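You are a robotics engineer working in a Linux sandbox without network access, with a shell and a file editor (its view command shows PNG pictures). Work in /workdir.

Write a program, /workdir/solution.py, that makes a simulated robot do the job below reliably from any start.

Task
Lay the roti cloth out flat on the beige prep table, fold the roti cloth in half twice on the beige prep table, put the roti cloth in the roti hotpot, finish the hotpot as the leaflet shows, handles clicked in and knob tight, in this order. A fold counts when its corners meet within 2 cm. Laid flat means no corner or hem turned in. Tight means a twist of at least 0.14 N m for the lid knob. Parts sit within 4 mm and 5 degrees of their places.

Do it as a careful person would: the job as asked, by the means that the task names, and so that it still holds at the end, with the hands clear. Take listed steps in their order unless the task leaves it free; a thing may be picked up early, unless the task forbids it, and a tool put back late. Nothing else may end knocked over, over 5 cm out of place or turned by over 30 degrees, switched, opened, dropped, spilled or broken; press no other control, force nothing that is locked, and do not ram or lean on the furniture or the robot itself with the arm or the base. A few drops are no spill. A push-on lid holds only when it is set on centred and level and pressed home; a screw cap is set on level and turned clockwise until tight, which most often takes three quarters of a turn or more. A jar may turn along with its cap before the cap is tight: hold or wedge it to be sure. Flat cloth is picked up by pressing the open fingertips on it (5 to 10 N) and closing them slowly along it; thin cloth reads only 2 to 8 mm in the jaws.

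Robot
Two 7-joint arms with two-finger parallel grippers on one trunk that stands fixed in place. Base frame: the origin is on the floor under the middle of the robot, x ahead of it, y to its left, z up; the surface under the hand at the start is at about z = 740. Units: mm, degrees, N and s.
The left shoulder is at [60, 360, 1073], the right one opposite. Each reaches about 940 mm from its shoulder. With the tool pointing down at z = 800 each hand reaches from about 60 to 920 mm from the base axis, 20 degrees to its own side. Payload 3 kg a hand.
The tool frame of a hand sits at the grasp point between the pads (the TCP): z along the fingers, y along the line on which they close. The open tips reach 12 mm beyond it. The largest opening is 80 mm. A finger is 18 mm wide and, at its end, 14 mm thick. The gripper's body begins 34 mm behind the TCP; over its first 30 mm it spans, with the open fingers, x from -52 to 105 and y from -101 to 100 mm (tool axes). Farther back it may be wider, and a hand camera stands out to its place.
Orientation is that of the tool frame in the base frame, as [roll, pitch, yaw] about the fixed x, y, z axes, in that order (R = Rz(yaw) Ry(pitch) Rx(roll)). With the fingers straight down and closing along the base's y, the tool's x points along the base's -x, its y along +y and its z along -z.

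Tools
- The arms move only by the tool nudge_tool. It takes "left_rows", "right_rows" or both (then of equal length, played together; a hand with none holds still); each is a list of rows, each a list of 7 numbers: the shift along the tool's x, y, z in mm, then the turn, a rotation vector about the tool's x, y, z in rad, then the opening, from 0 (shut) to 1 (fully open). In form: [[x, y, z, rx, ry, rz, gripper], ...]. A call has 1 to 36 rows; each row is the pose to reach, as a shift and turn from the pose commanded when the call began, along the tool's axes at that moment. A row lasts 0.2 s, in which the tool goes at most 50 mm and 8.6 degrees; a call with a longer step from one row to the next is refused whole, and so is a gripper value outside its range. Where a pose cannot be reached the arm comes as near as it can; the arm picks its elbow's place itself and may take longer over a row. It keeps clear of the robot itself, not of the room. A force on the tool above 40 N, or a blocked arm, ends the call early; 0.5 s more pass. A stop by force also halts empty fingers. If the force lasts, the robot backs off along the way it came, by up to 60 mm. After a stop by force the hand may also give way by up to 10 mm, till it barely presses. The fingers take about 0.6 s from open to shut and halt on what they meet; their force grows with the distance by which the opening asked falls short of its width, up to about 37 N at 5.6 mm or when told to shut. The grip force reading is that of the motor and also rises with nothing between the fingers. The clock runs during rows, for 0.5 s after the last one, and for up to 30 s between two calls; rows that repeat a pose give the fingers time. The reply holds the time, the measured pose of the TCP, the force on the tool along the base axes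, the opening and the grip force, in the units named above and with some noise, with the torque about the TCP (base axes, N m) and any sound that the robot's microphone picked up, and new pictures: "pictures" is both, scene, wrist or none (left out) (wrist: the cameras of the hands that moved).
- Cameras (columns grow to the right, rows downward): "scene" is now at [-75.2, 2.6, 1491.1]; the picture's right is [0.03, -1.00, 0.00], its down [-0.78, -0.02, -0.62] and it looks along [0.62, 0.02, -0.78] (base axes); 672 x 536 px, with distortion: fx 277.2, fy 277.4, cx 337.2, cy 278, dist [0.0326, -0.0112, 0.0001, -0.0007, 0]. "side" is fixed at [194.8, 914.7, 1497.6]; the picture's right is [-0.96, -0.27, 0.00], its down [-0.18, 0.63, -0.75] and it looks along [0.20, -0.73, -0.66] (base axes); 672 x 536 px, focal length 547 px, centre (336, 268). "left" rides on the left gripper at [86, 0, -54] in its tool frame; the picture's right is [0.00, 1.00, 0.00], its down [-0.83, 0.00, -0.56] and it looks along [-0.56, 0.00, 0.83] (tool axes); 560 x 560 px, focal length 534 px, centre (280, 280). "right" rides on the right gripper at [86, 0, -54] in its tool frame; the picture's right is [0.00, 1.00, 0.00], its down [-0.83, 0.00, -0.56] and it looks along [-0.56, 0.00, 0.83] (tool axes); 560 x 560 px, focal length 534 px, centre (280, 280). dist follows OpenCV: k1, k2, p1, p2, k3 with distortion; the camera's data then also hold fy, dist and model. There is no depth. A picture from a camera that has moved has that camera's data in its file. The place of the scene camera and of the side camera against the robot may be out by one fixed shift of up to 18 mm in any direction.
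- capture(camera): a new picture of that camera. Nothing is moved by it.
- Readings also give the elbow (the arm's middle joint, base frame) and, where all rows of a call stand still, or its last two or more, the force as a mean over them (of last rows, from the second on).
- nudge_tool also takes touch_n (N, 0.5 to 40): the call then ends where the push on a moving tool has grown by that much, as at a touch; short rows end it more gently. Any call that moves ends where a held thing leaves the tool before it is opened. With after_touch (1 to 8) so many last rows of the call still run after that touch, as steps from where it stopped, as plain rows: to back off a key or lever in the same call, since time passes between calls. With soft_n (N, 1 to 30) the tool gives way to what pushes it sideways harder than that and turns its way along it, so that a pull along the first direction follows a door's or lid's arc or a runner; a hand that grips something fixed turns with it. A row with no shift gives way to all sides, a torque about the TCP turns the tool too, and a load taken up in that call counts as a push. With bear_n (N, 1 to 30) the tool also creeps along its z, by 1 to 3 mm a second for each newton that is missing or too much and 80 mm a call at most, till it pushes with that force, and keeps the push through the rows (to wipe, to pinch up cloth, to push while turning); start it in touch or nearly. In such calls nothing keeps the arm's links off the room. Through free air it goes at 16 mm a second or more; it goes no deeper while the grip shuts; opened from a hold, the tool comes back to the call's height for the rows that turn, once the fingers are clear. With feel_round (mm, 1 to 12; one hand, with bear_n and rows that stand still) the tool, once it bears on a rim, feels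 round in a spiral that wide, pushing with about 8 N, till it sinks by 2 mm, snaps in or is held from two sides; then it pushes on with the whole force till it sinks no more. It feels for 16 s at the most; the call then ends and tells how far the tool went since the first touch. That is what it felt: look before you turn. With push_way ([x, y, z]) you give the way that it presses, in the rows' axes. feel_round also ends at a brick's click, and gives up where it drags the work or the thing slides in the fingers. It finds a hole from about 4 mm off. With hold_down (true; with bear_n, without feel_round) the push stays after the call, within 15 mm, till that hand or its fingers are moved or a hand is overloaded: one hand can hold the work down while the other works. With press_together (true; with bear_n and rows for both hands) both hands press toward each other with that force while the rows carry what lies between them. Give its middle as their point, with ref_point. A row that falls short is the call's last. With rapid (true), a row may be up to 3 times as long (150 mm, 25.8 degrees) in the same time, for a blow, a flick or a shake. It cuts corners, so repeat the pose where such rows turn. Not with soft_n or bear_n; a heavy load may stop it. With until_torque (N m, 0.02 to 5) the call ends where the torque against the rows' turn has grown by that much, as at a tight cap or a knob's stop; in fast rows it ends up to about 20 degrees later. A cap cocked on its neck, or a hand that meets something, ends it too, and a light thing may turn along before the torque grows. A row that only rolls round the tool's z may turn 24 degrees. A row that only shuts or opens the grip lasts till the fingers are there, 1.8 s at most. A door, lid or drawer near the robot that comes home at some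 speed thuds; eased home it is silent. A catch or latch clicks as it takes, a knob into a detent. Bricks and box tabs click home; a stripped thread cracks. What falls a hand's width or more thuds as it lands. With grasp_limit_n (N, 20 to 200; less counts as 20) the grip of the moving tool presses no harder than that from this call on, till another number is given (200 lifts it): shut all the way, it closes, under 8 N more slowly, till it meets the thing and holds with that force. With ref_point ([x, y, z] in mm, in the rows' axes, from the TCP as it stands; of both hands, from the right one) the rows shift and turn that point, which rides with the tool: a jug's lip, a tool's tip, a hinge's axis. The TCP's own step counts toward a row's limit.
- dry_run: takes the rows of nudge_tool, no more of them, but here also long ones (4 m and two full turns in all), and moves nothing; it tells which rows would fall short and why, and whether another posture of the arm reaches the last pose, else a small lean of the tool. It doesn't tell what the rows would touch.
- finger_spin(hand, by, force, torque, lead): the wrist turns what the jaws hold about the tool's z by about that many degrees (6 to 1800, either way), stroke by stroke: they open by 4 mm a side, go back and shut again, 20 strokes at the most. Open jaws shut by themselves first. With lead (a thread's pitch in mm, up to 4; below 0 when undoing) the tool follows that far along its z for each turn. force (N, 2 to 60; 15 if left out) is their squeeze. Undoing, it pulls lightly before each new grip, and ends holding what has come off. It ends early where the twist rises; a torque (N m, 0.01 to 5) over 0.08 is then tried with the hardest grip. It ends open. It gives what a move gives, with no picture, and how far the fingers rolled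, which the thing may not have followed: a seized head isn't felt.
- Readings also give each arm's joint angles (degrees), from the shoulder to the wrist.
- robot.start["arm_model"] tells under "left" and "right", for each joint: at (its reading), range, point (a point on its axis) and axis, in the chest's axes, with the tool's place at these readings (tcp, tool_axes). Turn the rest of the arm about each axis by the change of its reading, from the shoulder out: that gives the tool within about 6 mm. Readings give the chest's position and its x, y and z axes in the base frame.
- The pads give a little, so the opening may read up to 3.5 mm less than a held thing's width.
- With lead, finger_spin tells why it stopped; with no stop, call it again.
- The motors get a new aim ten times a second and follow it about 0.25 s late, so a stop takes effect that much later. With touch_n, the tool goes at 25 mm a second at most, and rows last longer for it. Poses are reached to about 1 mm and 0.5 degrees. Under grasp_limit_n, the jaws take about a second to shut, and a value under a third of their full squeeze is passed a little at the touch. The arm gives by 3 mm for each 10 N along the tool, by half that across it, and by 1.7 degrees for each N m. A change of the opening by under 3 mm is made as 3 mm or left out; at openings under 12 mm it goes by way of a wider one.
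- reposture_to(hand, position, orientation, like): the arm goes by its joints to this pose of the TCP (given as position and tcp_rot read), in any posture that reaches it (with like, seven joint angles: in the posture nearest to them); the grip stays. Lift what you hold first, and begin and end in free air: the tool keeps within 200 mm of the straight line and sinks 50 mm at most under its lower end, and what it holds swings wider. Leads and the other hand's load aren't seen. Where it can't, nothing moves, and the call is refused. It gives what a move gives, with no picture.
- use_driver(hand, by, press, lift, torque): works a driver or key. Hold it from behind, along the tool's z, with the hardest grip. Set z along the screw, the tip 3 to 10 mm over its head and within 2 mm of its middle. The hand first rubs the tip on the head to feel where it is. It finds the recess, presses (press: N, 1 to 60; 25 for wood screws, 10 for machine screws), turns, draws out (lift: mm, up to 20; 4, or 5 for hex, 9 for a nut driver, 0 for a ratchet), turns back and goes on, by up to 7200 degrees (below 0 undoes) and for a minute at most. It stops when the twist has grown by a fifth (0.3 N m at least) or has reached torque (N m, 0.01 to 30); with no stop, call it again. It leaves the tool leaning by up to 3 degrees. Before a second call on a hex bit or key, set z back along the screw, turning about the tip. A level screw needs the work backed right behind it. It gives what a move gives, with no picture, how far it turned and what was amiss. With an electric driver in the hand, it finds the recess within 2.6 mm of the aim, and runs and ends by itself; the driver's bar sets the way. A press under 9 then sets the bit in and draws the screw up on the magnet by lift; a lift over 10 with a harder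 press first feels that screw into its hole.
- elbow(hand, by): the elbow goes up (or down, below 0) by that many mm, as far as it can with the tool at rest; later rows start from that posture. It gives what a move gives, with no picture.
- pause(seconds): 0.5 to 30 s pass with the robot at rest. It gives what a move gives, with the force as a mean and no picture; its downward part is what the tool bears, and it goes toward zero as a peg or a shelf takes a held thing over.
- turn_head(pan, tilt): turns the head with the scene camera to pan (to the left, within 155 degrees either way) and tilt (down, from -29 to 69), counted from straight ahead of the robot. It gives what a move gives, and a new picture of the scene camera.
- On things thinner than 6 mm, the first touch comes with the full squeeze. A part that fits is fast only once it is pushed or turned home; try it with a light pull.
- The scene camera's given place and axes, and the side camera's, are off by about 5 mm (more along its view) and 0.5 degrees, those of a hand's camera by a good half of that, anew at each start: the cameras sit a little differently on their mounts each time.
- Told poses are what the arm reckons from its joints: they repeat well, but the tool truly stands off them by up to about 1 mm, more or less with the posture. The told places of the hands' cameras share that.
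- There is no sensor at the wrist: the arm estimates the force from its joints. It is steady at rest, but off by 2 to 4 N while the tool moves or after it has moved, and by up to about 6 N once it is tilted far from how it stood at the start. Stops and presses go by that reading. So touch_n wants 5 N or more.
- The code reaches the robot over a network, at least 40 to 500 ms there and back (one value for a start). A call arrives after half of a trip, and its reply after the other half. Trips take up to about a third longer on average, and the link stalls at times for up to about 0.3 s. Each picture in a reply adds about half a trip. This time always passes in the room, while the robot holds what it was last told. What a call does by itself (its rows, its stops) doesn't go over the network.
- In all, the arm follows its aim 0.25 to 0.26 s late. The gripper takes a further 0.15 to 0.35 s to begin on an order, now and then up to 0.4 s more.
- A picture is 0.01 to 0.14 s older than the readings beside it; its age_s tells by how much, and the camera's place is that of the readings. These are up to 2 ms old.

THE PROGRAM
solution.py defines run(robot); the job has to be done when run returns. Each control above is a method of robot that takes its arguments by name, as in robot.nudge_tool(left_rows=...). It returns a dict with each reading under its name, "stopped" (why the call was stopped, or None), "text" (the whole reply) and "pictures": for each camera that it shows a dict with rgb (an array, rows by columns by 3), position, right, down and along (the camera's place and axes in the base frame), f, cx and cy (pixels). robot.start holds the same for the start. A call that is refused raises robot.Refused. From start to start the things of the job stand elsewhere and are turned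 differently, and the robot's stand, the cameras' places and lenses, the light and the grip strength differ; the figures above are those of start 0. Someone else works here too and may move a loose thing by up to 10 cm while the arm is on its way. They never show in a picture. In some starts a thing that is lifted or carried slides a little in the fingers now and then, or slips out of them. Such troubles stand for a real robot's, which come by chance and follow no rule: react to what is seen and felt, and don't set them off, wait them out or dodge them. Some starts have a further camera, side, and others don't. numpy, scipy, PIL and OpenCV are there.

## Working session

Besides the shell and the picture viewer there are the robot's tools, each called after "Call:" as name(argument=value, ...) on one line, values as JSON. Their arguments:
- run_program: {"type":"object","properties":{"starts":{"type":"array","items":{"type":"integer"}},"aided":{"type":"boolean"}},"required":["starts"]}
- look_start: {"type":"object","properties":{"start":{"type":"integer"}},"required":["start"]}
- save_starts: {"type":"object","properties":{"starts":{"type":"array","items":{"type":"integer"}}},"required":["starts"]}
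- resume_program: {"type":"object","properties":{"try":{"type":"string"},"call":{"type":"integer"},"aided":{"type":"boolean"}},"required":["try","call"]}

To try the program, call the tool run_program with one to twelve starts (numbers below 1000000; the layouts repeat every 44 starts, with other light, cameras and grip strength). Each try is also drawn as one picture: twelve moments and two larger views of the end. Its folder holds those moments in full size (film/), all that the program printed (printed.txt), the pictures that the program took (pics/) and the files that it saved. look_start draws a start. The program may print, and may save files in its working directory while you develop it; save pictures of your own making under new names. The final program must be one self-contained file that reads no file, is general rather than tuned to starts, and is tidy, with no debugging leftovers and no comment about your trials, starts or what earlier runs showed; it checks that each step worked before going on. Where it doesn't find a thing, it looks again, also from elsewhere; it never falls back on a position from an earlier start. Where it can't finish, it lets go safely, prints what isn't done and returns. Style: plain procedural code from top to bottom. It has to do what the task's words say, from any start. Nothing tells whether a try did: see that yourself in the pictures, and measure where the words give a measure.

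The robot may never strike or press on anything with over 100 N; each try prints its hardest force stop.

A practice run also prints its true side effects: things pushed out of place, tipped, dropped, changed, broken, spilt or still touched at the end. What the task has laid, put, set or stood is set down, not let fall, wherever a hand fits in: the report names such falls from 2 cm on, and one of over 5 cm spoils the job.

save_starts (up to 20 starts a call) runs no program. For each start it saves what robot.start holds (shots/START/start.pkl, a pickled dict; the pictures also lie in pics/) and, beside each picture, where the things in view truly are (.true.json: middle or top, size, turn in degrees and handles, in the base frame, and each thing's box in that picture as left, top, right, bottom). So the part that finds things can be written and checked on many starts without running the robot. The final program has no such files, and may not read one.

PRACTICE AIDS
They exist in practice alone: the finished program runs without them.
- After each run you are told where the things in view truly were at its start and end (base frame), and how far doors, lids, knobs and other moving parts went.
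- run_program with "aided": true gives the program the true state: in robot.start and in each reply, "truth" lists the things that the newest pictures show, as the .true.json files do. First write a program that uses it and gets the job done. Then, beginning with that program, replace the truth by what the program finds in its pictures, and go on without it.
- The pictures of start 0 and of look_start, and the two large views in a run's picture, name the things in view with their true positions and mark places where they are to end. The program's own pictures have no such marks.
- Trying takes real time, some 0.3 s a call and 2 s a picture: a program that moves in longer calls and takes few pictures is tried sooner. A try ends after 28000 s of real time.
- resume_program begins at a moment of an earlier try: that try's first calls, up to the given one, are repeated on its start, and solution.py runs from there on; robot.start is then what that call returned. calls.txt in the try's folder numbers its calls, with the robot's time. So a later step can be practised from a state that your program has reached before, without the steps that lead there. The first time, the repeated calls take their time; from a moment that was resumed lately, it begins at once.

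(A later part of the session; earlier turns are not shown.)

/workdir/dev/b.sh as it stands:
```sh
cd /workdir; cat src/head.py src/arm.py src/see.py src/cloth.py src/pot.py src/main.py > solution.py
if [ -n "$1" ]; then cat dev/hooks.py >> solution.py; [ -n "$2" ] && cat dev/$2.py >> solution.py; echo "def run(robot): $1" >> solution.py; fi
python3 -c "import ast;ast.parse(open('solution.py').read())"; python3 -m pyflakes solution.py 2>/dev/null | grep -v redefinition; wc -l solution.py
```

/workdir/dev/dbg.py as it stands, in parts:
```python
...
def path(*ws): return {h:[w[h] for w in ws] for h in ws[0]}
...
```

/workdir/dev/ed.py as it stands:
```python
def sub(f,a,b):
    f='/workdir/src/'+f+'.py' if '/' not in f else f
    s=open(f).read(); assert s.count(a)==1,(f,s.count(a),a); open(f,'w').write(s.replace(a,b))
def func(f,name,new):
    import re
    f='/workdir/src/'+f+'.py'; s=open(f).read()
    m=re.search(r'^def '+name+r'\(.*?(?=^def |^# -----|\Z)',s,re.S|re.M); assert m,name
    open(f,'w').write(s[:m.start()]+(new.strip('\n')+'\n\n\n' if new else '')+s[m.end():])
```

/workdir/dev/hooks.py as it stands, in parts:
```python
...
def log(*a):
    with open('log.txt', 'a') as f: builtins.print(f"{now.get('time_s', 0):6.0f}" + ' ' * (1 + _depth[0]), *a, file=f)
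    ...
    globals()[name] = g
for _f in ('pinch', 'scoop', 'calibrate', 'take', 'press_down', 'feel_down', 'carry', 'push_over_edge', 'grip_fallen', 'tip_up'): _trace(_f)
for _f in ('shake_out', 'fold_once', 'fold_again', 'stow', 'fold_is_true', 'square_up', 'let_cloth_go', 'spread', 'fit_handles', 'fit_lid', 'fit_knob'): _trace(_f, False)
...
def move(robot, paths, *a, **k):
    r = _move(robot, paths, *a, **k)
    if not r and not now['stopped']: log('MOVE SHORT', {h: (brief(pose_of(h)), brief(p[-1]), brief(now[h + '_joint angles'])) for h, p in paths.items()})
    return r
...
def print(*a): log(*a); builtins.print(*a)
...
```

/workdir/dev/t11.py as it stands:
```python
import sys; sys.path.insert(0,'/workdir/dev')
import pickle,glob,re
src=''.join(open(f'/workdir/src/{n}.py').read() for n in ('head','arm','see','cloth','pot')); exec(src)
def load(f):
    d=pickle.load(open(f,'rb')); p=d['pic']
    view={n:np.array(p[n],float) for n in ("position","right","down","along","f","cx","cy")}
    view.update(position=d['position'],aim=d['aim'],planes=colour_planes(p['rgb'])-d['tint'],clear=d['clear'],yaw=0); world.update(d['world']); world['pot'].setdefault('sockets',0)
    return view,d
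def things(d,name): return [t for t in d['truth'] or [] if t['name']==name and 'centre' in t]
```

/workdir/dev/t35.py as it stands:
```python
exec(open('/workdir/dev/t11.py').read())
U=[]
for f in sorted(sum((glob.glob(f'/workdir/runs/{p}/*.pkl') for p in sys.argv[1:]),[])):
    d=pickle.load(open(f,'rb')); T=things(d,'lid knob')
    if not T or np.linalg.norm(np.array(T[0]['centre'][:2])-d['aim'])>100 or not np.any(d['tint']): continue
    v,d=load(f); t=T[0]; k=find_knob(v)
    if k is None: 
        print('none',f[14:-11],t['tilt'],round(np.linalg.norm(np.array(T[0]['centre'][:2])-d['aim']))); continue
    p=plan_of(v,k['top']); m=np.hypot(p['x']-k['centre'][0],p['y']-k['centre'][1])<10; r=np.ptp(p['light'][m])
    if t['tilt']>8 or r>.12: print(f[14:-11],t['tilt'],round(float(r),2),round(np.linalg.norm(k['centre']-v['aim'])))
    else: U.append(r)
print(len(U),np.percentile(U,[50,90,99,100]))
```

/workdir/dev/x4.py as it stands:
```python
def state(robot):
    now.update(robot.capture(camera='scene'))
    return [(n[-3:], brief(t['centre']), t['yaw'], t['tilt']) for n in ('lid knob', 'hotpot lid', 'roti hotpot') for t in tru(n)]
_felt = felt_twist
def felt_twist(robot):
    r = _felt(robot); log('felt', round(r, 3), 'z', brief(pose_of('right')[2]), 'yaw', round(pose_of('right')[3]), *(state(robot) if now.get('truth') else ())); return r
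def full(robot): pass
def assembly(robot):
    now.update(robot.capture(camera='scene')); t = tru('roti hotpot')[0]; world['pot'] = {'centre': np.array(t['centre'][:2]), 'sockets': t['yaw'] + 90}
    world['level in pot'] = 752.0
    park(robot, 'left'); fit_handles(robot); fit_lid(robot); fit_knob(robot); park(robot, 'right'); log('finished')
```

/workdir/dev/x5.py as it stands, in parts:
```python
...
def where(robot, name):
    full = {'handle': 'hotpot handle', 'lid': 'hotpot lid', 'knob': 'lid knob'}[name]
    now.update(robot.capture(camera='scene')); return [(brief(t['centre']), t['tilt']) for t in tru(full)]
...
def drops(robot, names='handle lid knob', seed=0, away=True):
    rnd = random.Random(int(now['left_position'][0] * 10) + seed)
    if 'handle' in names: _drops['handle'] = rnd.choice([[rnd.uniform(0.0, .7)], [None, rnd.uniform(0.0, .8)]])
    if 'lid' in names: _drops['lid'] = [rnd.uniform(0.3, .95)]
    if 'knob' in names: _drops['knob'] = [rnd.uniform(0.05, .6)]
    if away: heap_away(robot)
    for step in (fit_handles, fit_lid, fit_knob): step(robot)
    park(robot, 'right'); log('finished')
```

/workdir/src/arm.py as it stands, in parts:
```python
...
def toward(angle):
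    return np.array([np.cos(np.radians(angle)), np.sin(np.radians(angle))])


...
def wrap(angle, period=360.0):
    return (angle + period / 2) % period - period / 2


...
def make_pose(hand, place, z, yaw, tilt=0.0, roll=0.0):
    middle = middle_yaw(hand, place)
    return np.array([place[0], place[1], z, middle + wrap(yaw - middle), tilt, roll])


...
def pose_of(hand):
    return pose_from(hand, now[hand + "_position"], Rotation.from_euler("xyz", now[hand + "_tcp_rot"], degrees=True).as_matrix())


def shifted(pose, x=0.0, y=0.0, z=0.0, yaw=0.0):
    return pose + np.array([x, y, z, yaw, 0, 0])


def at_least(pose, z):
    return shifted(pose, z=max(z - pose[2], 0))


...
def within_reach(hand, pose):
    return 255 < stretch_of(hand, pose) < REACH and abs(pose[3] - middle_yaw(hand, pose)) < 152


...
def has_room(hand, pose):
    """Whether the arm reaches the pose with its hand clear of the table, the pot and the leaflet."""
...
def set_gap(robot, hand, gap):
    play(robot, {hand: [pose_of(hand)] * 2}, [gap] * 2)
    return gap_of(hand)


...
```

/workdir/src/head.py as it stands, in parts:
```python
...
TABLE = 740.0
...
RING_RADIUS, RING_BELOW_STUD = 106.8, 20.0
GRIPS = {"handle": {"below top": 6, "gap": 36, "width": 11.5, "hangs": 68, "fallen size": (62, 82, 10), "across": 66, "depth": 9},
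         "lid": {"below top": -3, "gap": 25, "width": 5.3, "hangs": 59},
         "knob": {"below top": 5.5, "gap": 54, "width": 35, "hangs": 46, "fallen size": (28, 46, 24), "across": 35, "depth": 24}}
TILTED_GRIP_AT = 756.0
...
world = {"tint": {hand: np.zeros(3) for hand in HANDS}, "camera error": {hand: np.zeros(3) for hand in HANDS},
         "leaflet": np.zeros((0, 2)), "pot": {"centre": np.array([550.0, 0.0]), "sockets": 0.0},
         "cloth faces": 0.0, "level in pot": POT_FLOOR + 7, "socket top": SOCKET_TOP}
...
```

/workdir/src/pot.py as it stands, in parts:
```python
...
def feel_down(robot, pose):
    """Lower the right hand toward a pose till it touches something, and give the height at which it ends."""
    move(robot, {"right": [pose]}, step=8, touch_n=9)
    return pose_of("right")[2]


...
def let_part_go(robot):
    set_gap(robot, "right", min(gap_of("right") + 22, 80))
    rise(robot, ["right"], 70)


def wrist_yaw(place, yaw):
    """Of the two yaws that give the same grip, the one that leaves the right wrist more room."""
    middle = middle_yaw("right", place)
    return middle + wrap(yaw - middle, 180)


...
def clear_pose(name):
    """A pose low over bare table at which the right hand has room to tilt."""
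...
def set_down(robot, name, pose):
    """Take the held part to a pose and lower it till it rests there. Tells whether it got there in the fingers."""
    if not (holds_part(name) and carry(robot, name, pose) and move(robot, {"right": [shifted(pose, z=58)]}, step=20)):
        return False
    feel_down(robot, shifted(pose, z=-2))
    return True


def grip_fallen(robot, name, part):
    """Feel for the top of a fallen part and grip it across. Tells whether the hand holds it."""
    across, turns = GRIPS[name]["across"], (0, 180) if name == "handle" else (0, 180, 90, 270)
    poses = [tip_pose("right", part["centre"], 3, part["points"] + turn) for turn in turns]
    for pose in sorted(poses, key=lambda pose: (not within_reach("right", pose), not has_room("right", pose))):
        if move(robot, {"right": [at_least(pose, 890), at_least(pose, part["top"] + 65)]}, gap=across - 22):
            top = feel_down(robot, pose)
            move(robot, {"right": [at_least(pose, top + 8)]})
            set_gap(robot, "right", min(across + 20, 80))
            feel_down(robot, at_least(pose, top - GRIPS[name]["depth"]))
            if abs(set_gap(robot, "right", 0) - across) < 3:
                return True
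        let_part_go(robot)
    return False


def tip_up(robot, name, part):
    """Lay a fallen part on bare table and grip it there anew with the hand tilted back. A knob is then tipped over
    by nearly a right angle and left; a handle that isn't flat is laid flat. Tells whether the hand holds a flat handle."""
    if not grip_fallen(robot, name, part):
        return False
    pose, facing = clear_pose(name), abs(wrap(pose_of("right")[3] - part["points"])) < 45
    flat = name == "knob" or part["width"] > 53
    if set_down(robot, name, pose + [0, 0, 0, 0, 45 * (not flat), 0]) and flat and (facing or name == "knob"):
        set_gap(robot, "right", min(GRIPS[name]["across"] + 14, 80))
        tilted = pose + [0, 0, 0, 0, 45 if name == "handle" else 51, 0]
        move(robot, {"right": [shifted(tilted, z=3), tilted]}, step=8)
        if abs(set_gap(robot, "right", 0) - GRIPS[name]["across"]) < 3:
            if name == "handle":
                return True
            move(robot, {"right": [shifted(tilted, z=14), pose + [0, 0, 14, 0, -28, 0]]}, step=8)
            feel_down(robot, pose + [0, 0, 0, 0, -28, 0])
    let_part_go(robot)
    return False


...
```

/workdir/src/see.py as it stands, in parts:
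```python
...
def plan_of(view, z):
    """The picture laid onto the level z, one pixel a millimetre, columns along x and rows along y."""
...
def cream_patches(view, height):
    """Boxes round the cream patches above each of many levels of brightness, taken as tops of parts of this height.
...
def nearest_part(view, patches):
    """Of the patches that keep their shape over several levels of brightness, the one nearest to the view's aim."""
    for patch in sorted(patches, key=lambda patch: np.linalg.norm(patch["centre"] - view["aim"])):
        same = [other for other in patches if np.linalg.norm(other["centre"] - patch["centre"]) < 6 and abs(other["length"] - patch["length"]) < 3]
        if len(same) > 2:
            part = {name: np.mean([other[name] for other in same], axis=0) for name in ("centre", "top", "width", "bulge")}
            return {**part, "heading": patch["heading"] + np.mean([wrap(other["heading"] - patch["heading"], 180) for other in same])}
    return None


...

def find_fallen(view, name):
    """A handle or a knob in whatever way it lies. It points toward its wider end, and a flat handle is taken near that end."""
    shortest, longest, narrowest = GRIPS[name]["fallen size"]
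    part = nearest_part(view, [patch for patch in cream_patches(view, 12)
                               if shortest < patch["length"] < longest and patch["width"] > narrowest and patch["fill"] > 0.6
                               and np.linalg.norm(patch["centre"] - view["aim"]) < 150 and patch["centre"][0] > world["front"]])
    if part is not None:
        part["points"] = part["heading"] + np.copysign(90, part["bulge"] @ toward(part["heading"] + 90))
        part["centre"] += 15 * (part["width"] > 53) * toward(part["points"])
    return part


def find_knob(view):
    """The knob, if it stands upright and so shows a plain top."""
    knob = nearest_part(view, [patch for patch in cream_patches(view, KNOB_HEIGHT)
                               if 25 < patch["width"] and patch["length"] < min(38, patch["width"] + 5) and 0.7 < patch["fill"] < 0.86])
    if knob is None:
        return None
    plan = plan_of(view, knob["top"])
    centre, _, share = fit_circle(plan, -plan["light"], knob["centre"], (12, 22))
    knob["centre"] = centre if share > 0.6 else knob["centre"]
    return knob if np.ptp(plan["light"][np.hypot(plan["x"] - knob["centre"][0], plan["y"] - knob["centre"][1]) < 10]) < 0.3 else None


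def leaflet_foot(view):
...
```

View /workdir/dev/v.png

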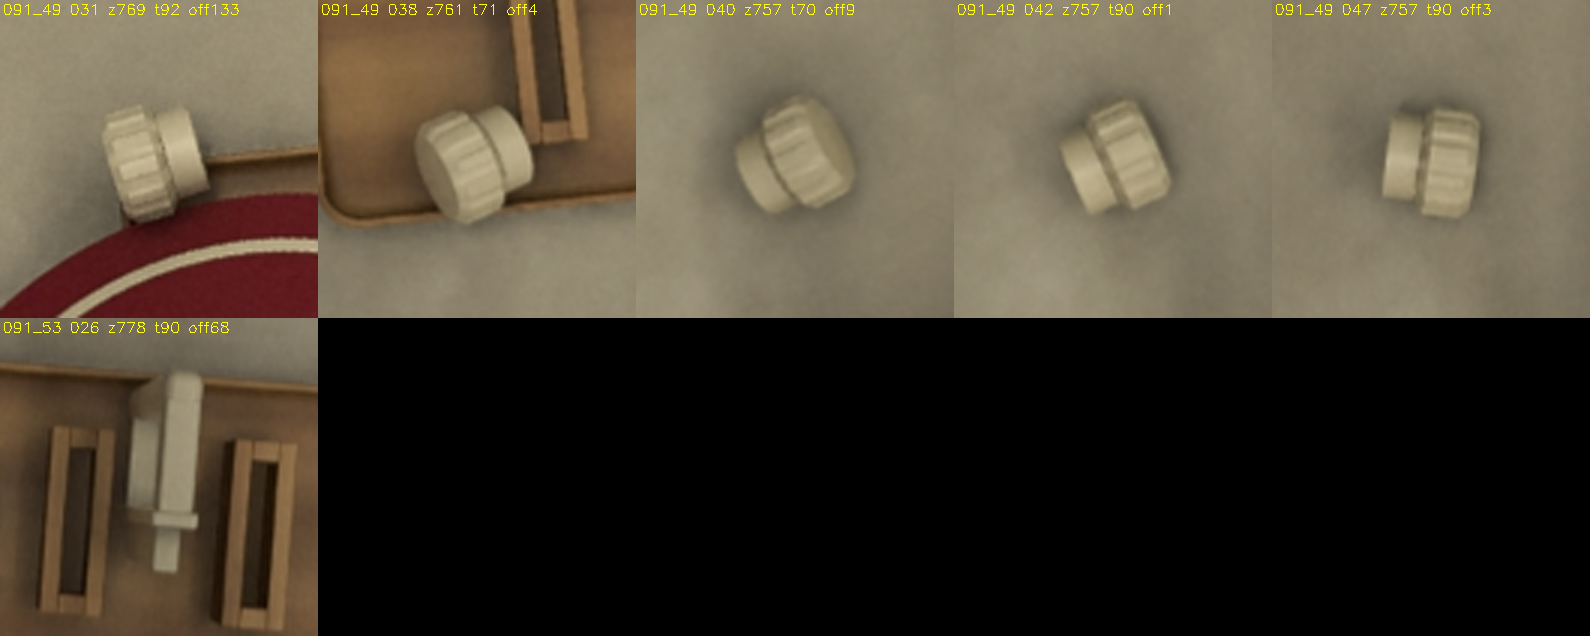

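```bash
cd /workdir && cat > dev/t37.py <<'E'
exec(open('/workdir/dev/t11.py').read())
for f in sorted(glob.glob('/workdir/runs/091_start53/02[4-9]*.pkl')+glob.glob('/workdir/runs/091_start49/0[45][0-9]*.pkl')):
    v,d=load(f); T=[t for t in things(d,'hotpot handle')+things(d,'lid knob') if t['tilt']>20]
    if not T: continue
    t=T[0]; print(f[14:],round(np.linalg.norm(t['centre'][:2]-v['aim'])),[f"{p['length']:.0f}x{p['width']:.0f}f{p['fill']*100:.0f}" for p in cream_patches(v,12) if np.linalg.norm(p['centre']-t['centre'][:2])<35])
ims=[]
for f in sorted(sum((glob.glob(f'/workdir/runs/{p}/*.pkl') for p in ('091_start49','089_start35','068_start51')),[])):
    d=pickle.load(open(f,'rb')); T=[t for t in things(d,'lid knob') if 20<t['tilt']<160 and np.linalg.norm(np.array(t['centre'][:2])-d['aim'])<20]
    if not T: continue
    v,d=load(f); world.setdefault('front',200); k=find_fallen(v,'knob')
    if k is None: print('none',f); continue
    p=plan_of(v,k['top']); m=np.hypot(p['x']-k['centre'][0],p['y']-k['centre'][1])<11
    gy,gx=np.gradient(p['light']); z=((gx+1j*gy)[m]**2).sum(); a=np.degrees(np.angle(z))/2
    c=(k['centre']-p['origin']); L=cv2.getRectSubPix(p['light'],(64,64),tuple(map(float,c))); im=cv2.resize(np.clip((L-L.max()+1)*255,0,255).astype(np.uint8),(192,192))
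    cv2.line(im,tuple((96+50*toward(a)).astype(int).tolist()),tuple((96+90*toward(a)).astype(int).tolist()),255,2); cv2.line(im,tuple((96-50*toward(a)).astype(int).tolist()),tuple((96-90*toward(a)).astype(int).tolist()),255,2); ims.append(im)
while len(ims)%7: ims.append(np.zeros_like(ims[0]))
cv2.imwrite('/workdir/dev/v.png',np.vstack([np.hstack(ims[i:i+7]) for i in range(0,len(ims),7)]))
E
python3 dev/t37.py | cut -c1-260
```

```text
091_start49/040_locate.pkl 9 ['37x37f73', '36x36f73', '36x35f73', '35x35f66', '34x22f75', '34x21f75', '34x21f74', '34x20f74', '34x18f74', '29x17f81']
091_start49/041_locate.pkl 61 ['36x31f78', '36x31f77', '35x30f78', '35x30f75', '32x30f76', '32x30f75', '31x30f72', '31x30f70', '30x30f69', '30x28f69']
091_start49/042_locate.pkl 1 ['35x31f76', '32x30f76', '31x30f74', '31x17f86', '31x17f86', '30x16f86', '30x16f88']
091_start49/043_locate.pkl 47 ['36x31f79', '35x31f79', '36x31f78', '35x30f77', '35x30f73', '32x30f76', '32x30f74', '31x30f71', '31x30f70', '30x16f83']
091_start49/044_locate.pkl 2 ['35x30f77', '34x30f72', '31x30f76', '31x30f73', '30x30f72', '30x30f70', '30x17f82']
091_start49/045_locate.pkl 32 ['36x31f73', '36x31f70', '32x31f73', '32x17f86', '32x17f86', '31x17f87', '31x16f87', '30x16f86']
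091_start49/046_locate.pkl 76 ['36x31f76', '36x31f75', '35x31f73', '33x31f74', '32x17f88', '32x17f86', '31x17f87', '31x17f86', '31x16f85', '30x16f85']
091_start49/047_locate.pkl 3 ['36x31f71', '35x31f70', '31x31f73', '32x17f86', '31x16f85', '31x16f85', '30x16f85']
091_start49/048_locate.pkl 154 ['27x18f85']
091_start49/049_locate.pkl 260 []
091_start49/050_locate.pkl 278 []
091_start49/051_locate.pkl 308 []
091_start49/052_locate.pkl 373 []
091_start49/053_locate.pkl 458 []
091_start49/054_locate.pkl 530 []
091_start49/055_locate.pkl 657 []
091_start49/056_locate.pkl 709 []
091_start53/024_locate.pkl 116 ['57x14f78', '55x14f77', '54x14f76', '54x14f75', '53x13f78', '49x12f83', '49x12f82', '47x11f84', '45x11f82']
091_start53/025_locate.pkl 213 []
091_start53/026_locate.pkl 68 ['55x15f72', '55x15f72', '55x15f71', '55x14f74', '54x14f72', '54x14f72', '54x14f71', '54x13f74', '53x13f72', '49x11f86', '48x10f84', '47x10f85', '47x10f84']
091_start53/027_locate.pkl 253 []
091_start53/028_locate.pkl 152 ['68x16f67', '68x16f67', '68x16f67', '68x16f67', '68x16f67', '68x16f67', '68x16f67', '68x16f67', '68x16f66', '68x16f66', '68x16f66', '68x16f66', '68x16f66', '68x16f65', '68x16f64', '68x16f63', '54x16f72', '54x14f80', '54x14f79', 
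091_start53/029_locate.pkl 408 []Traceback (most recent call last):
  File "/workdir/dev/t37.py", line 14, in <module>
    c=(k['centre']-p['origin']); L=cv2.getRectSubPix(p['light'],(64,64),tuple(map(float,c))); im=cv2.resize(np.clip((L-L.max()+1)*255,0,255).astype(np.uint8),(192,192))
                                   ~~~~~~~~~~~~~~~~~^^^^^^^^^^^^^^^^^^^^^^^^^^^^^^^^^^^^^^^^
cv2.error: OpenCV(4.12.0) /io/opencv/modules/imgproc/src/samplers.cpp:420: error: (-210:Unsupported format or combination of formats) Unsupported combination of input and output formats in function 'getRectSubPix'
```

View /workdir/dev/v.png

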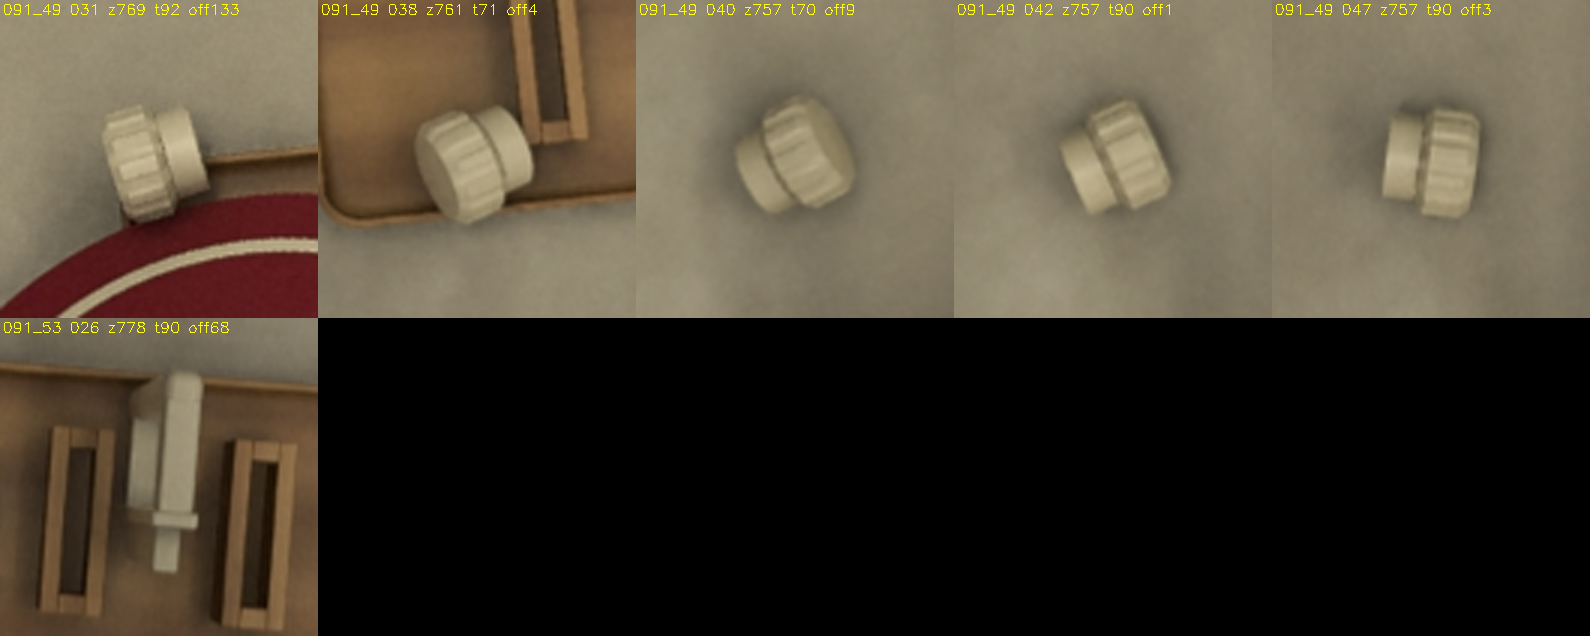

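```bash
cd /workdir && sed -i 's/abs(other\["length"\] - patch\["length"\]) < 3\]/abs(other["length"] - patch["length"]) < 6]/' src/see.py && python3 - <<'E'
s=open('/workdir/dev/t37.py').read(); s=s[:s.index('for f in sorted(glob')]+s[s.index('ims=[]'):]
s=s.replace("getRectSubPix(p['light'],","getRectSubPix(p['light'].astype(np.float32),").replace("; ims.append(im)","; cv2.circle(im,tuple((96+75*k['bulge']).astype(int).tolist()),5,0,-1); ims.append(im)")
open('/workdir/dev/t37.py','w').write(s)
E
python3 dev/t37.py | cut -c1-260
```

```text
(no output)
```

View /workdir/dev/v.png

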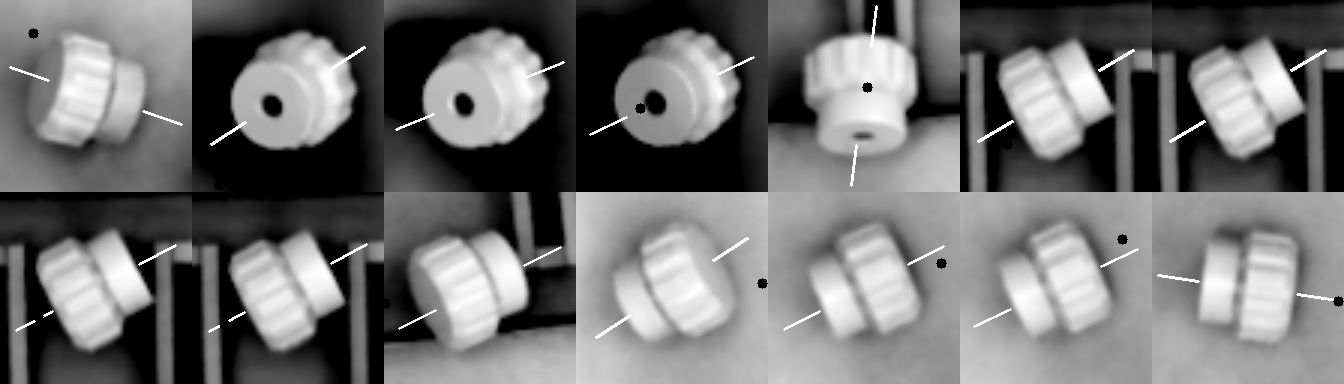

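```bash
cd /workdir && cat > /tmp/e.py <<'E'
import sys; sys.path.insert(0,'/workdir/dev')
from ed import *
func('see','find_fallen','''def find_fallen(view, name):
    """A handle or a knob in whatever way it has fallen. If it lies on its side, it points toward its top,
    which is its wider end; the knob's axis runs across its groove."""
    shortest, longest, narrowest = GRIPS[name]["fallen size"]
    part = nearest_part(view, [patch for patch in cream_patches(view, 12)
                               if shortest < patch["length"] < longest and patch["width"] > narrowest and patch["fill"] > 0.6
                               and np.linalg.norm(patch["centre"] - view["aim"]) < 160 and patch["centre"][0] > world["front"]])
    if part is None:
        return None
    if name == "knob":
        rows, columns = np.gradient(light_round(view, part))
        axis = np.angle(np.nansum((columns + 1j * rows) ** 2), deg=True) / 2
    elif part["width"] > 53:
        axis = part["heading"] + 90
    else:
        return {**part, "points": part["heading"], "on its side": False}
    points = axis + 180 * (part["bulge"] @ toward(axis) < 0)
    return {**part, "centre": part["centre"] + 15 * (name == "handle") * toward(points), "points": points, "on its side": True}


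def light_round(view, part):
    """The brightness within 11 mm of a part's middle, with the rest left out."""
    plan = plan_of(view, part["top"])
    return np.where(np.hypot(plan["x"] - part["centre"][0], plan["y"] - part["centre"][1]) < 11, plan["light"], np.nan)''')
sub('see','''    return knob if np.ptp(plan["light"][np.hypot(plan["x"] - knob["centre"][0], plan["y"] - knob["centre"][1]) < 10]) < 0.3 else None''','''    return knob if np.nanstd(light_round(view, knob)) < 0.06 else None''')
sub('head','"fallen size": (62, 82, 10), "across": 66, "depth": 9','"fallen size": (48, 82, 10), "across": 66')
sub('head',', "across": 35, "depth": 24',', "across": 35')
func('pot','grip_fallen','''def grip_fallen(robot, name, part):
    """Grip a fallen part from above. At the tray it may lie on the slots, so it is first tried above them."""
    place, across = part["centre"], GRIPS[name]["across"]
    poses = [make_pose("right", place, part["top"] + 3, wrist_yaw(place, part["points"]) + half) for half in (0, 180)]
    pose = max(poses, key=lambda pose: (has_room("right", pose), faces(pose, part) and within_reach("right", pose)))
    if move(robot, {"right": [at_least(pose, 890), shifted(pose, z=75)]}, gap=80):
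        for z in [TABLE + 34] * int(np.linalg.norm(place - world["tray"]) < 110) + [pose[2]]:
            set_gap(robot, "right", min(across + 30, 80))
            feel_down(robot, at_least(pose, z))
            if 6 < set_gap(robot, "right", 0) < across + 6:
                return True
    let_part_go(robot)
    return False


def faces(pose, part):
    return abs(wrap(pose[3] - part["points"])) < 45''')
func('pot','tip_up','''def tip_up(robot, name, part):
    """Lay a fallen part on its side on bare table and grip it there anew, with the hand tilted toward its top.
    A knob is then tipped over by nearly a right angle and left. Tells whether the hand holds a handle so."""
    if not grip_fallen(robot, name, part):
        return False
    pose, ready = clear_pose(name), part["on its side"] and faces(pose_of("right"), part)
    if set_down(robot, name, pose + [0, 0, 0, 0, 0, 30 * (not part["on its side"])]) and ready:
        set_gap(robot, "right", GRIPS[name]["across"] + 14)
        tilted = pose + [0, 0, 0, 0, 45 if name == "handle" else 51, 0]
        move(robot, {"right": [shifted(tilted, z=3), tilted]}, step=8)
        if abs(set_gap(robot, "right", 0) - GRIPS[name]["across"]) < 3:
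            if name == "handle":
                return True
            move(robot, {"right": [shifted(tilted, z=14), pose + [0, 0, 14, 0, -28, 0]]}, step=8)
            feel_down(robot, pose + [0, 0, 0, 0, -28, 0])
    let_part_go(robot)
    return False''')
E
python3 /tmp/e.py; sed -i "s/p=plan_of(v,k\['top'\]); m=.*/r=np.nanstd(light_round(v,k))/; s/r>.12/r>.04/; s/round(float(r),2)/round(float(r),3)/; s/f\[14:-11\]/f[14:31]/" dev/t35.py; sed -i 's/< 0.06 else None/< 9.06 else None/' src/see.py; python3 dev/t35.py '068_*' '089_*' '09*' '079_*'; sed -i 's/< 9.06 else None/< 0.06 else None/' src/see.py
```

```text
068_start44/018_d 0 0.043 9
068_start44/019_d 0 0.041 0
none 068_start44/023_d 0 80
none 068_start44/024_d 0 88
068_start45/018_d 180 0.195 72
068_start45/019_d 180 0.17 2
068_start46/019_d 0 0.06 11
068_start46/020_d 0 0.057 0
068_start46/026_d 0 0.074 88
068_start47/018_d 0 0.074 24
068_start47/019_d 0 0.065 2
none 068_start49/015_d 0 45
none 068_start49/016_d 0 89
none 068_start49/017_l 0 2
none 068_start49/018_l 0 41
068_start51/019_d 70 0.115 3
068_start53/020_d 180 0.181 1
089_start32/037_l 0 0.04 78
089_start33/036_g 0 0.04 10
089_start35/048_l 180 0.189 0
none 089_start35/049_l 152 5
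none 089_start35/050_l 152 14
089_start35/051_l 152 0.378 5
089_start35/057_l 115 0.064 97
089_start35/058_l 115 0.071 0
089_start35/064_l 90 0.106 2
089_start35/065_l 90 0.105 0
089_start35/066_l 90 0.105 0
089_start35/067_l 90 0.103 1
none 091_start49/036_l 71 39
091_start49/037_l 71 0.075 25
091_start49/038_l 71 0.092 4
091_start49/040_l 70 0.096 8
091_start49/041_l 90 0.102 57
091_start49/042_l 90 0.117 1
091_start49/043_l 90 0.097 44
091_start49/044_l 90 0.112 2
091_start49/045_l 90 0.135 31
091_start49/046_l 90 0.11 73
none 091_start49/047_l 90 3
205 [0.01474682 0.02438317 0.03599401 0.03886392]
```

```bash
cd /workdir && cat > /tmp/e.py <<'E'
import sys; sys.path.insert(0,'/workdir/dev')
from ed import *
func('see','light_round','''def slopes_on(view, part):
    """The slopes of the brightness round a part's middle, as complex numbers."""
    plan = plan_of(view, part["top"])
    rows, columns = np.gradient(plan["light"])
    return (columns + 1j * rows)[np.hypot(plan["x"] - part["centre"][0], plan["y"] - part["centre"][1]) < 11]''')
sub('see','''        rows, columns = np.gradient(light_round(view, part))
        axis = np.angle(np.nansum((columns + 1j * rows) ** 2), deg=True) / 2''','''        axis = np.angle(np.sum(slopes_on(view, part) ** 2), deg=True) / 2''')
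sub('see','np.nanstd(light_round(view, knob)) < 0.06','np.std(slopes_on(view, knob)) < 9.06')
E
python3 /tmp/e.py; sed -i "s/r=np.nanstd(light_round(v,k))/r=np.std(slopes_on(v,k))/; s/r>.04/r>.014/" dev/t35.py; python3 dev/t35.py '068_*' '089_*' '09*' '079_*' | grep -v none
```

```text
068_start45/018_d 180 0.1 72
068_start45/019_d 180 0.082 2
068_start51/019_d 70 0.062 3
068_start53/020_d 180 0.085 1
089_start35/048_l 180 0.092 0
089_start35/051_l 152 0.204 5
089_start35/057_l 115 0.038 97
089_start35/058_l 115 0.034 0
089_start35/064_l 90 0.062 2
089_start35/065_l 90 0.061 0
089_start35/066_l 90 0.061 0
089_start35/067_l 90 0.06 1
091_start49/037_l 71 0.052 25
091_start49/038_l 71 0.065 4
091_start49/040_l 70 0.066 8
091_start49/041_l 90 0.054 57
091_start49/042_l 90 0.066 1
091_start49/043_l 90 0.057 44
091_start49/044_l 90 0.063 2
091_start49/045_l 90 0.074 31
091_start49/046_l 90 0.066 73
214 [0.00515125 0.00620673 0.00719127 0.00737074]
```

```bash
cd /workdir && sed -i 's/knob)) < 9.06 else/knob)) < 0.02 else/' src/see.py && python3 - <<'E'
s=open('/workdir/dev/x5.py').read()
s=s.replace("rnd.choice([[rnd.uniform(0.0, .7)], [None, rnd.uniform(0.0, .8)]])","rnd.choice([[rnd.uniform(0.0, .5), None, rnd.uniform(0.0, .7)], [None, rnd.uniform(0.0, .8), rnd.uniform(0.0, .5)]])").replace("[rnd.uniform(0.05, .6)]","[rnd.uniform(0.05, .5), rnd.uniform(0.05, .6)]")
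open('/workdir/dev/x5.py','w').write(s)
E
cat dev/x4.py dev/x5.py > dev/x6.py; sh dev/b.sh "dev(robot, drops)" x6; cat > dev/d.sh <<'E'
for r in "$@"; do echo == $r; sed -n '/fit_handles/,$p' /workdir/runs/$r/log.txt | grep 'DROP\|tip_up\|GiveUp\|finished\|!!\|SHORT\|Error\|fit_\|  -> False' | grep -v 'torque grew\|snap (\|thud (' | sed 's/ gaps [0-9.]*/ g/; s/centre://; s/(.err., /e/; s/; the commanded.*one//; s/heading:[-0-9.]* //' | cut -c1-130; done
E
```

```text
1489 solution.py
```

Call:
run_program(starts=[49,53,45,46,51], aided=true)

```text
start 49: the program ran to its end; ended at 186 s after 111 calls; force stops 0; side effects: none; picture: runs/092_start49/film.png
truly, at the start (base frame, mm): roti cloth middle [552.0, 181.0, 753.0], its own corners [[446.0, 172.0, 741.0], [514.0, 250.0, 741.0], [675.0, 265.0, 741.0], [617.0, 69.0, 741.0]], 39% lying open; beige prep table top [645.0, -130.0, 740.0], turned -90.0 degrees; roti hotpot top [472.0, -30.0, 752.0], turned -146.0 degrees; roti hotpot middle [472.0, -30.0, 775.0], turned -146.0 degrees; hotpot lid middle [459.0, -643.0, 758.0], turned -175.0 degrees; lid knob middle [399.0, -344.0, 758.0], turned -97.0 degrees; hotpot handle middle [446.0, -349.0, 778.0], turned -97.0 degrees; hotpot handle middle [510.0, -356.0, 778.0], turned -97.0 degrees; handle tray middle [458.0, -350.0, 750.0], turned -97.0 degrees; hotpot leaflet middle [804.0, 44.0, 873.0], turned -90.0 degrees
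truly, at the end (base frame, mm): roti cloth middle [470.0, 426.0, 747.0], its own corners [[399.0, 335.0, 741.0], [382.0, 434.0, 741.0], [557.0, 593.0, 741.0], [600.0, 324.0, 742.0]], 65% lying open; beige prep table top [645.0, -130.0, 740.0], turned -90.0 degrees; roti hotpot top [472.0, -30.0, 752.0], turned -146.0 degrees; roti hotpot middle [472.0, -30.0, 775.0], turned -146.0 degrees; hotpot lid middle [459.0, -643.0, 758.0], turned -175.0 degrees; lid knob middle [399.0, -344.0, 758.0], turned -97.0 degrees; hotpot handle middle [445.0, -335.0, 792.0], turned -98.0 degrees; hotpot handle middle [510.0, -356.0, 778.0], turned -97.0 degrees; handle tray middle [458.0, -350.0, 750.0], turned -97.0 degrees
GiveUp the handle can't be gripped

start 53: the program ran to its end; ended at 272 s after 137 calls; force stops 0; side effects: none; picture: runs/092_start53/film.png
truly, at the start (base frame, mm): roti cloth middle [487.0, 201.0, 756.0], its own corners [[405.0, 233.0, 741.0], [507.0, 265.0, 741.0], [633.0, 204.0, 741.0], [472.0, 124.0, 740.0]], 31% lying open; beige prep table top [645.0, -80.0, 740.0], turned -90.0 degrees; roti hotpot top [432.0, -3.0, 752.0], turned -126.0 degrees; roti hotpot middle [432.0, -3.0, 775.0], turned -126.0 degrees; hotpot lid middle [488.0, -641.0, 758.0], turned -47.0 degrees; lid knob middle [396.0, -289.0, 758.0], turned -86.0 degrees; hotpot handle middle [444.0, -286.0, 778.0], turned -86.0 degrees; hotpot handle middle [508.0, -281.0, 778.0], turned -86.0 degrees; handle tray middle [456.0, -285.0, 750.0], turned -86.0 degrees; hotpot leaflet middle [755.0, 54.0, 873.0], turned -90.0 degrees
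truly, at the end (base frame, mm): roti cloth middle [460.0, 576.0, 750.0], its own corners [[385.0, 542.0, 741.0], [475.0, 668.0, 741.0], [610.0, 599.0, 741.0], [508.0, 452.0, 741.0]], 45% lying open; beige prep table top [645.0, -80.0, 740.0], turned -90.0 degrees; roti hotpot top [432.0, -4.0, 752.0], turned -125.0 degrees; roti hotpot middle [432.0, -4.0, 775.0], turned -125.0 degrees; hotpot lid middle [488.0, -641.0, 758.0], turned -47.0 degrees; lid knob middle [396.0, -289.0, 758.0], turned -86.0 degrees; hotpot handle middle [533.0, -162.0, 747.0], turned -1.0 degrees; hotpot handle middle [310.0, 82.0, 813.0], turned -125.0 degrees; handle tray middle [456.0, -285.0, 750.0], turned -86.0 degrees; hotpot leaflet middle [755.0, 54.0, 873.0], turned -90.0 degrees
GiveUp the handle can't be gripped

start 45: the program ran to its end; ended at 334 s after 161 calls; force stops 0; side effects: none; picture: runs/092_start45/film.png
truly, at the start (base frame, mm): roti cloth middle [619.0, 146.0, 754.0], its own corners [[537.0, 171.0, 741.0], [633.0, 204.0, 741.0], [769.0, 177.0, 741.0], [629.0, 72.0, 742.0]], 34% lying open; beige prep table top [745.0, -180.0, 740.0], turned -90.0 degrees; roti hotpot top [572.0, -146.0, 752.0], turned -91.0 degrees; roti hotpot middle [572.0, -146.0, 775.0], turned -91.0 degrees; hotpot lid middle [613.0, -685.0, 758.0], turned 37.0 degrees; lid knob middle [446.0, -397.0, 758.0], turned -90.0 degrees; hotpot handle middle [494.0, -397.0, 778.0], turned -90.0 degrees; hotpot handle middle [558.0, -397.0, 778.0], turned -90.0 degrees; handle tray middle [506.0, -397.0, 750.0], turned -90.0 degrees
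truly, at the end (base frame, mm): roti cloth middle [568.0, 536.0, 752.0], its own corners [[501.0, 510.0, 741.0], [581.0, 599.0, 741.0], [714.0, 599.0, 741.0], [584.0, 506.0, 742.0]], 30% lying open; roti hotpot top [572.0, -146.0, 752.0], turned -91.0 degrees; roti hotpot middle [572.0, -146.0, 775.0], turned -91.0 degrees; hotpot lid middle [613.0, -685.0, 758.0], turned 37.0 degrees; lid knob middle [484.0, -465.0, 758.0], turned -77.0 degrees; hotpot handle middle [423.0, -142.0, 813.0], turned -92.0 degrees; hotpot handle middle [449.0, -332.0, 747.0], turned -167.0 degrees; handle tray middle [544.0, -445.0, 750.0], turned -67.0 degrees
GiveUp the handle can't be gripped

start 46: the program ran to its end; ended at 411 s after 188 calls; force stops 0; side effects: none; picture: runs/092_start46/film.png
truly, at the start (base frame, mm): roti cloth middle [456.0, 64.0, 763.0], its own corners [[363.0, 93.0, 741.0], [482.0, 95.0, 741.0], [580.0, 89.0, 741.0], [436.0, -8.0, 798.0]], 29% lying open; beige prep table top [645.0, -180.0, 740.0], turned -90.0 degrees; roti hotpot top [498.0, -133.0, 752.0], turned -164.0 degrees; roti hotpot middle [498.0, -133.0, 775.0], turned -164.0 degrees; hotpot lid middle [427.0, -714.0, 758.0], turned 55.0 degrees; lid knob middle [385.0, -400.0, 758.0], turned -90.0 degrees; hotpot handle middle [433.0, -400.0, 778.0], turned -90.0 degrees; hotpot handle middle [497.0, -400.0, 778.0], turned -90.0 degrees; handle tray middle [445.0, -400.0, 750.0], turned -90.0 degrees
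truly, at the end (base frame, mm): roti cloth middle [545.0, 430.0, 748.0], its own corners [[474.0, 488.0, 741.0], [594.0, 480.0, 741.0], [642.0, 315.0, 741.0], [515.0, 333.0, 741.0]], 37% lying open; beige prep table top [645.0, -180.0, 740.0], turned -90.0 degrees; roti hotpot top [498.0, -136.0, 752.0], turned -164.0 degrees; roti hotpot middle [498.0, -136.0, 775.0], turned -164.0 degrees; hotpot lid middle [324.0, -328.0, 787.0], turned 114.0 degrees; lid knob middle [365.0, -467.0, 763.0], turned -160.0 degrees; hotpot handle middle [457.0, 7.0, 813.0], turned -164.0 degrees; hotpot handle middle [539.0, -280.0, 813.0], turned -164.0 degrees; handle tray middle [446.0, -426.0, 750.0], turned -90.0 degrees
GiveUp the lid can't be gripped

start 51: the program ran to its end; ended at 260 s after 116 calls; force stops 0; side effects: none; picture: runs/092_start51/film.png
truly, at the start (base frame, mm): roti cloth middle [613.0, 219.0, 751.0], its own corners [[511.0, 190.0, 741.0], [590.0, 274.0, 741.0], [706.0, 339.0, 741.0], [706.0, 157.0, 741.0]], 36% lying open; beige prep table top [745.0, -80.0, 740.0], turned -90.0 degrees; roti hotpot top [547.0, -14.0, 752.0], turned -6.0 degrees; roti hotpot middle [547.0, -14.0, 775.0], turned -6.0 degrees; hotpot lid middle [605.0, -573.0, 758.0], turned 43.0 degrees; lid knob middle [469.0, -280.0, 758.0], turned -89.0 degrees; hotpot handle middle [517.0, -279.0, 778.0], turned -89.0 degrees; hotpot handle middle [581.0, -278.0, 778.0], turned -89.0 degrees; handle tray middle [529.0, -279.0, 750.0], turned -89.0 degrees; hotpot leaflet middle [853.0, 91.0, 873.0], turned -98.0 degrees
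truly, at the end (base frame, mm): roti cloth middle [557.0, 514.0, 748.0], its own corners [[466.0, 438.0, 741.0], [500.0, 564.0, 741.0], [625.0, 667.0, 741.0], [673.0, 493.0, 742.0]], 45% lying open; beige prep table top [745.0, -80.0, 740.0], turned -90.0 degrees; roti hotpot top [546.0, -6.0, 752.0], turned -6.0 degrees; roti hotpot middle [546.0, -6.0, 775.0], turned -6.0 degrees; hotpot lid middle [605.0, -573.0, 758.0], turned 43.0 degrees; lid knob middle [469.0, -280.0, 758.0], turned -89.0 degrees; hotpot handle middle [562.0, 142.0, 813.0], turned -6.0 degrees; hotpot handle middle [542.0, -190.0, 771.0], turned -159.0 degrees; handle tray middle [529.0, -279.0, 750.0], turned -89.0 degrees; hotpot leaflet middle [853.0, 91.0, 873.0], turned -98.0 degrees
GiveUp the handle can't be gripped
```

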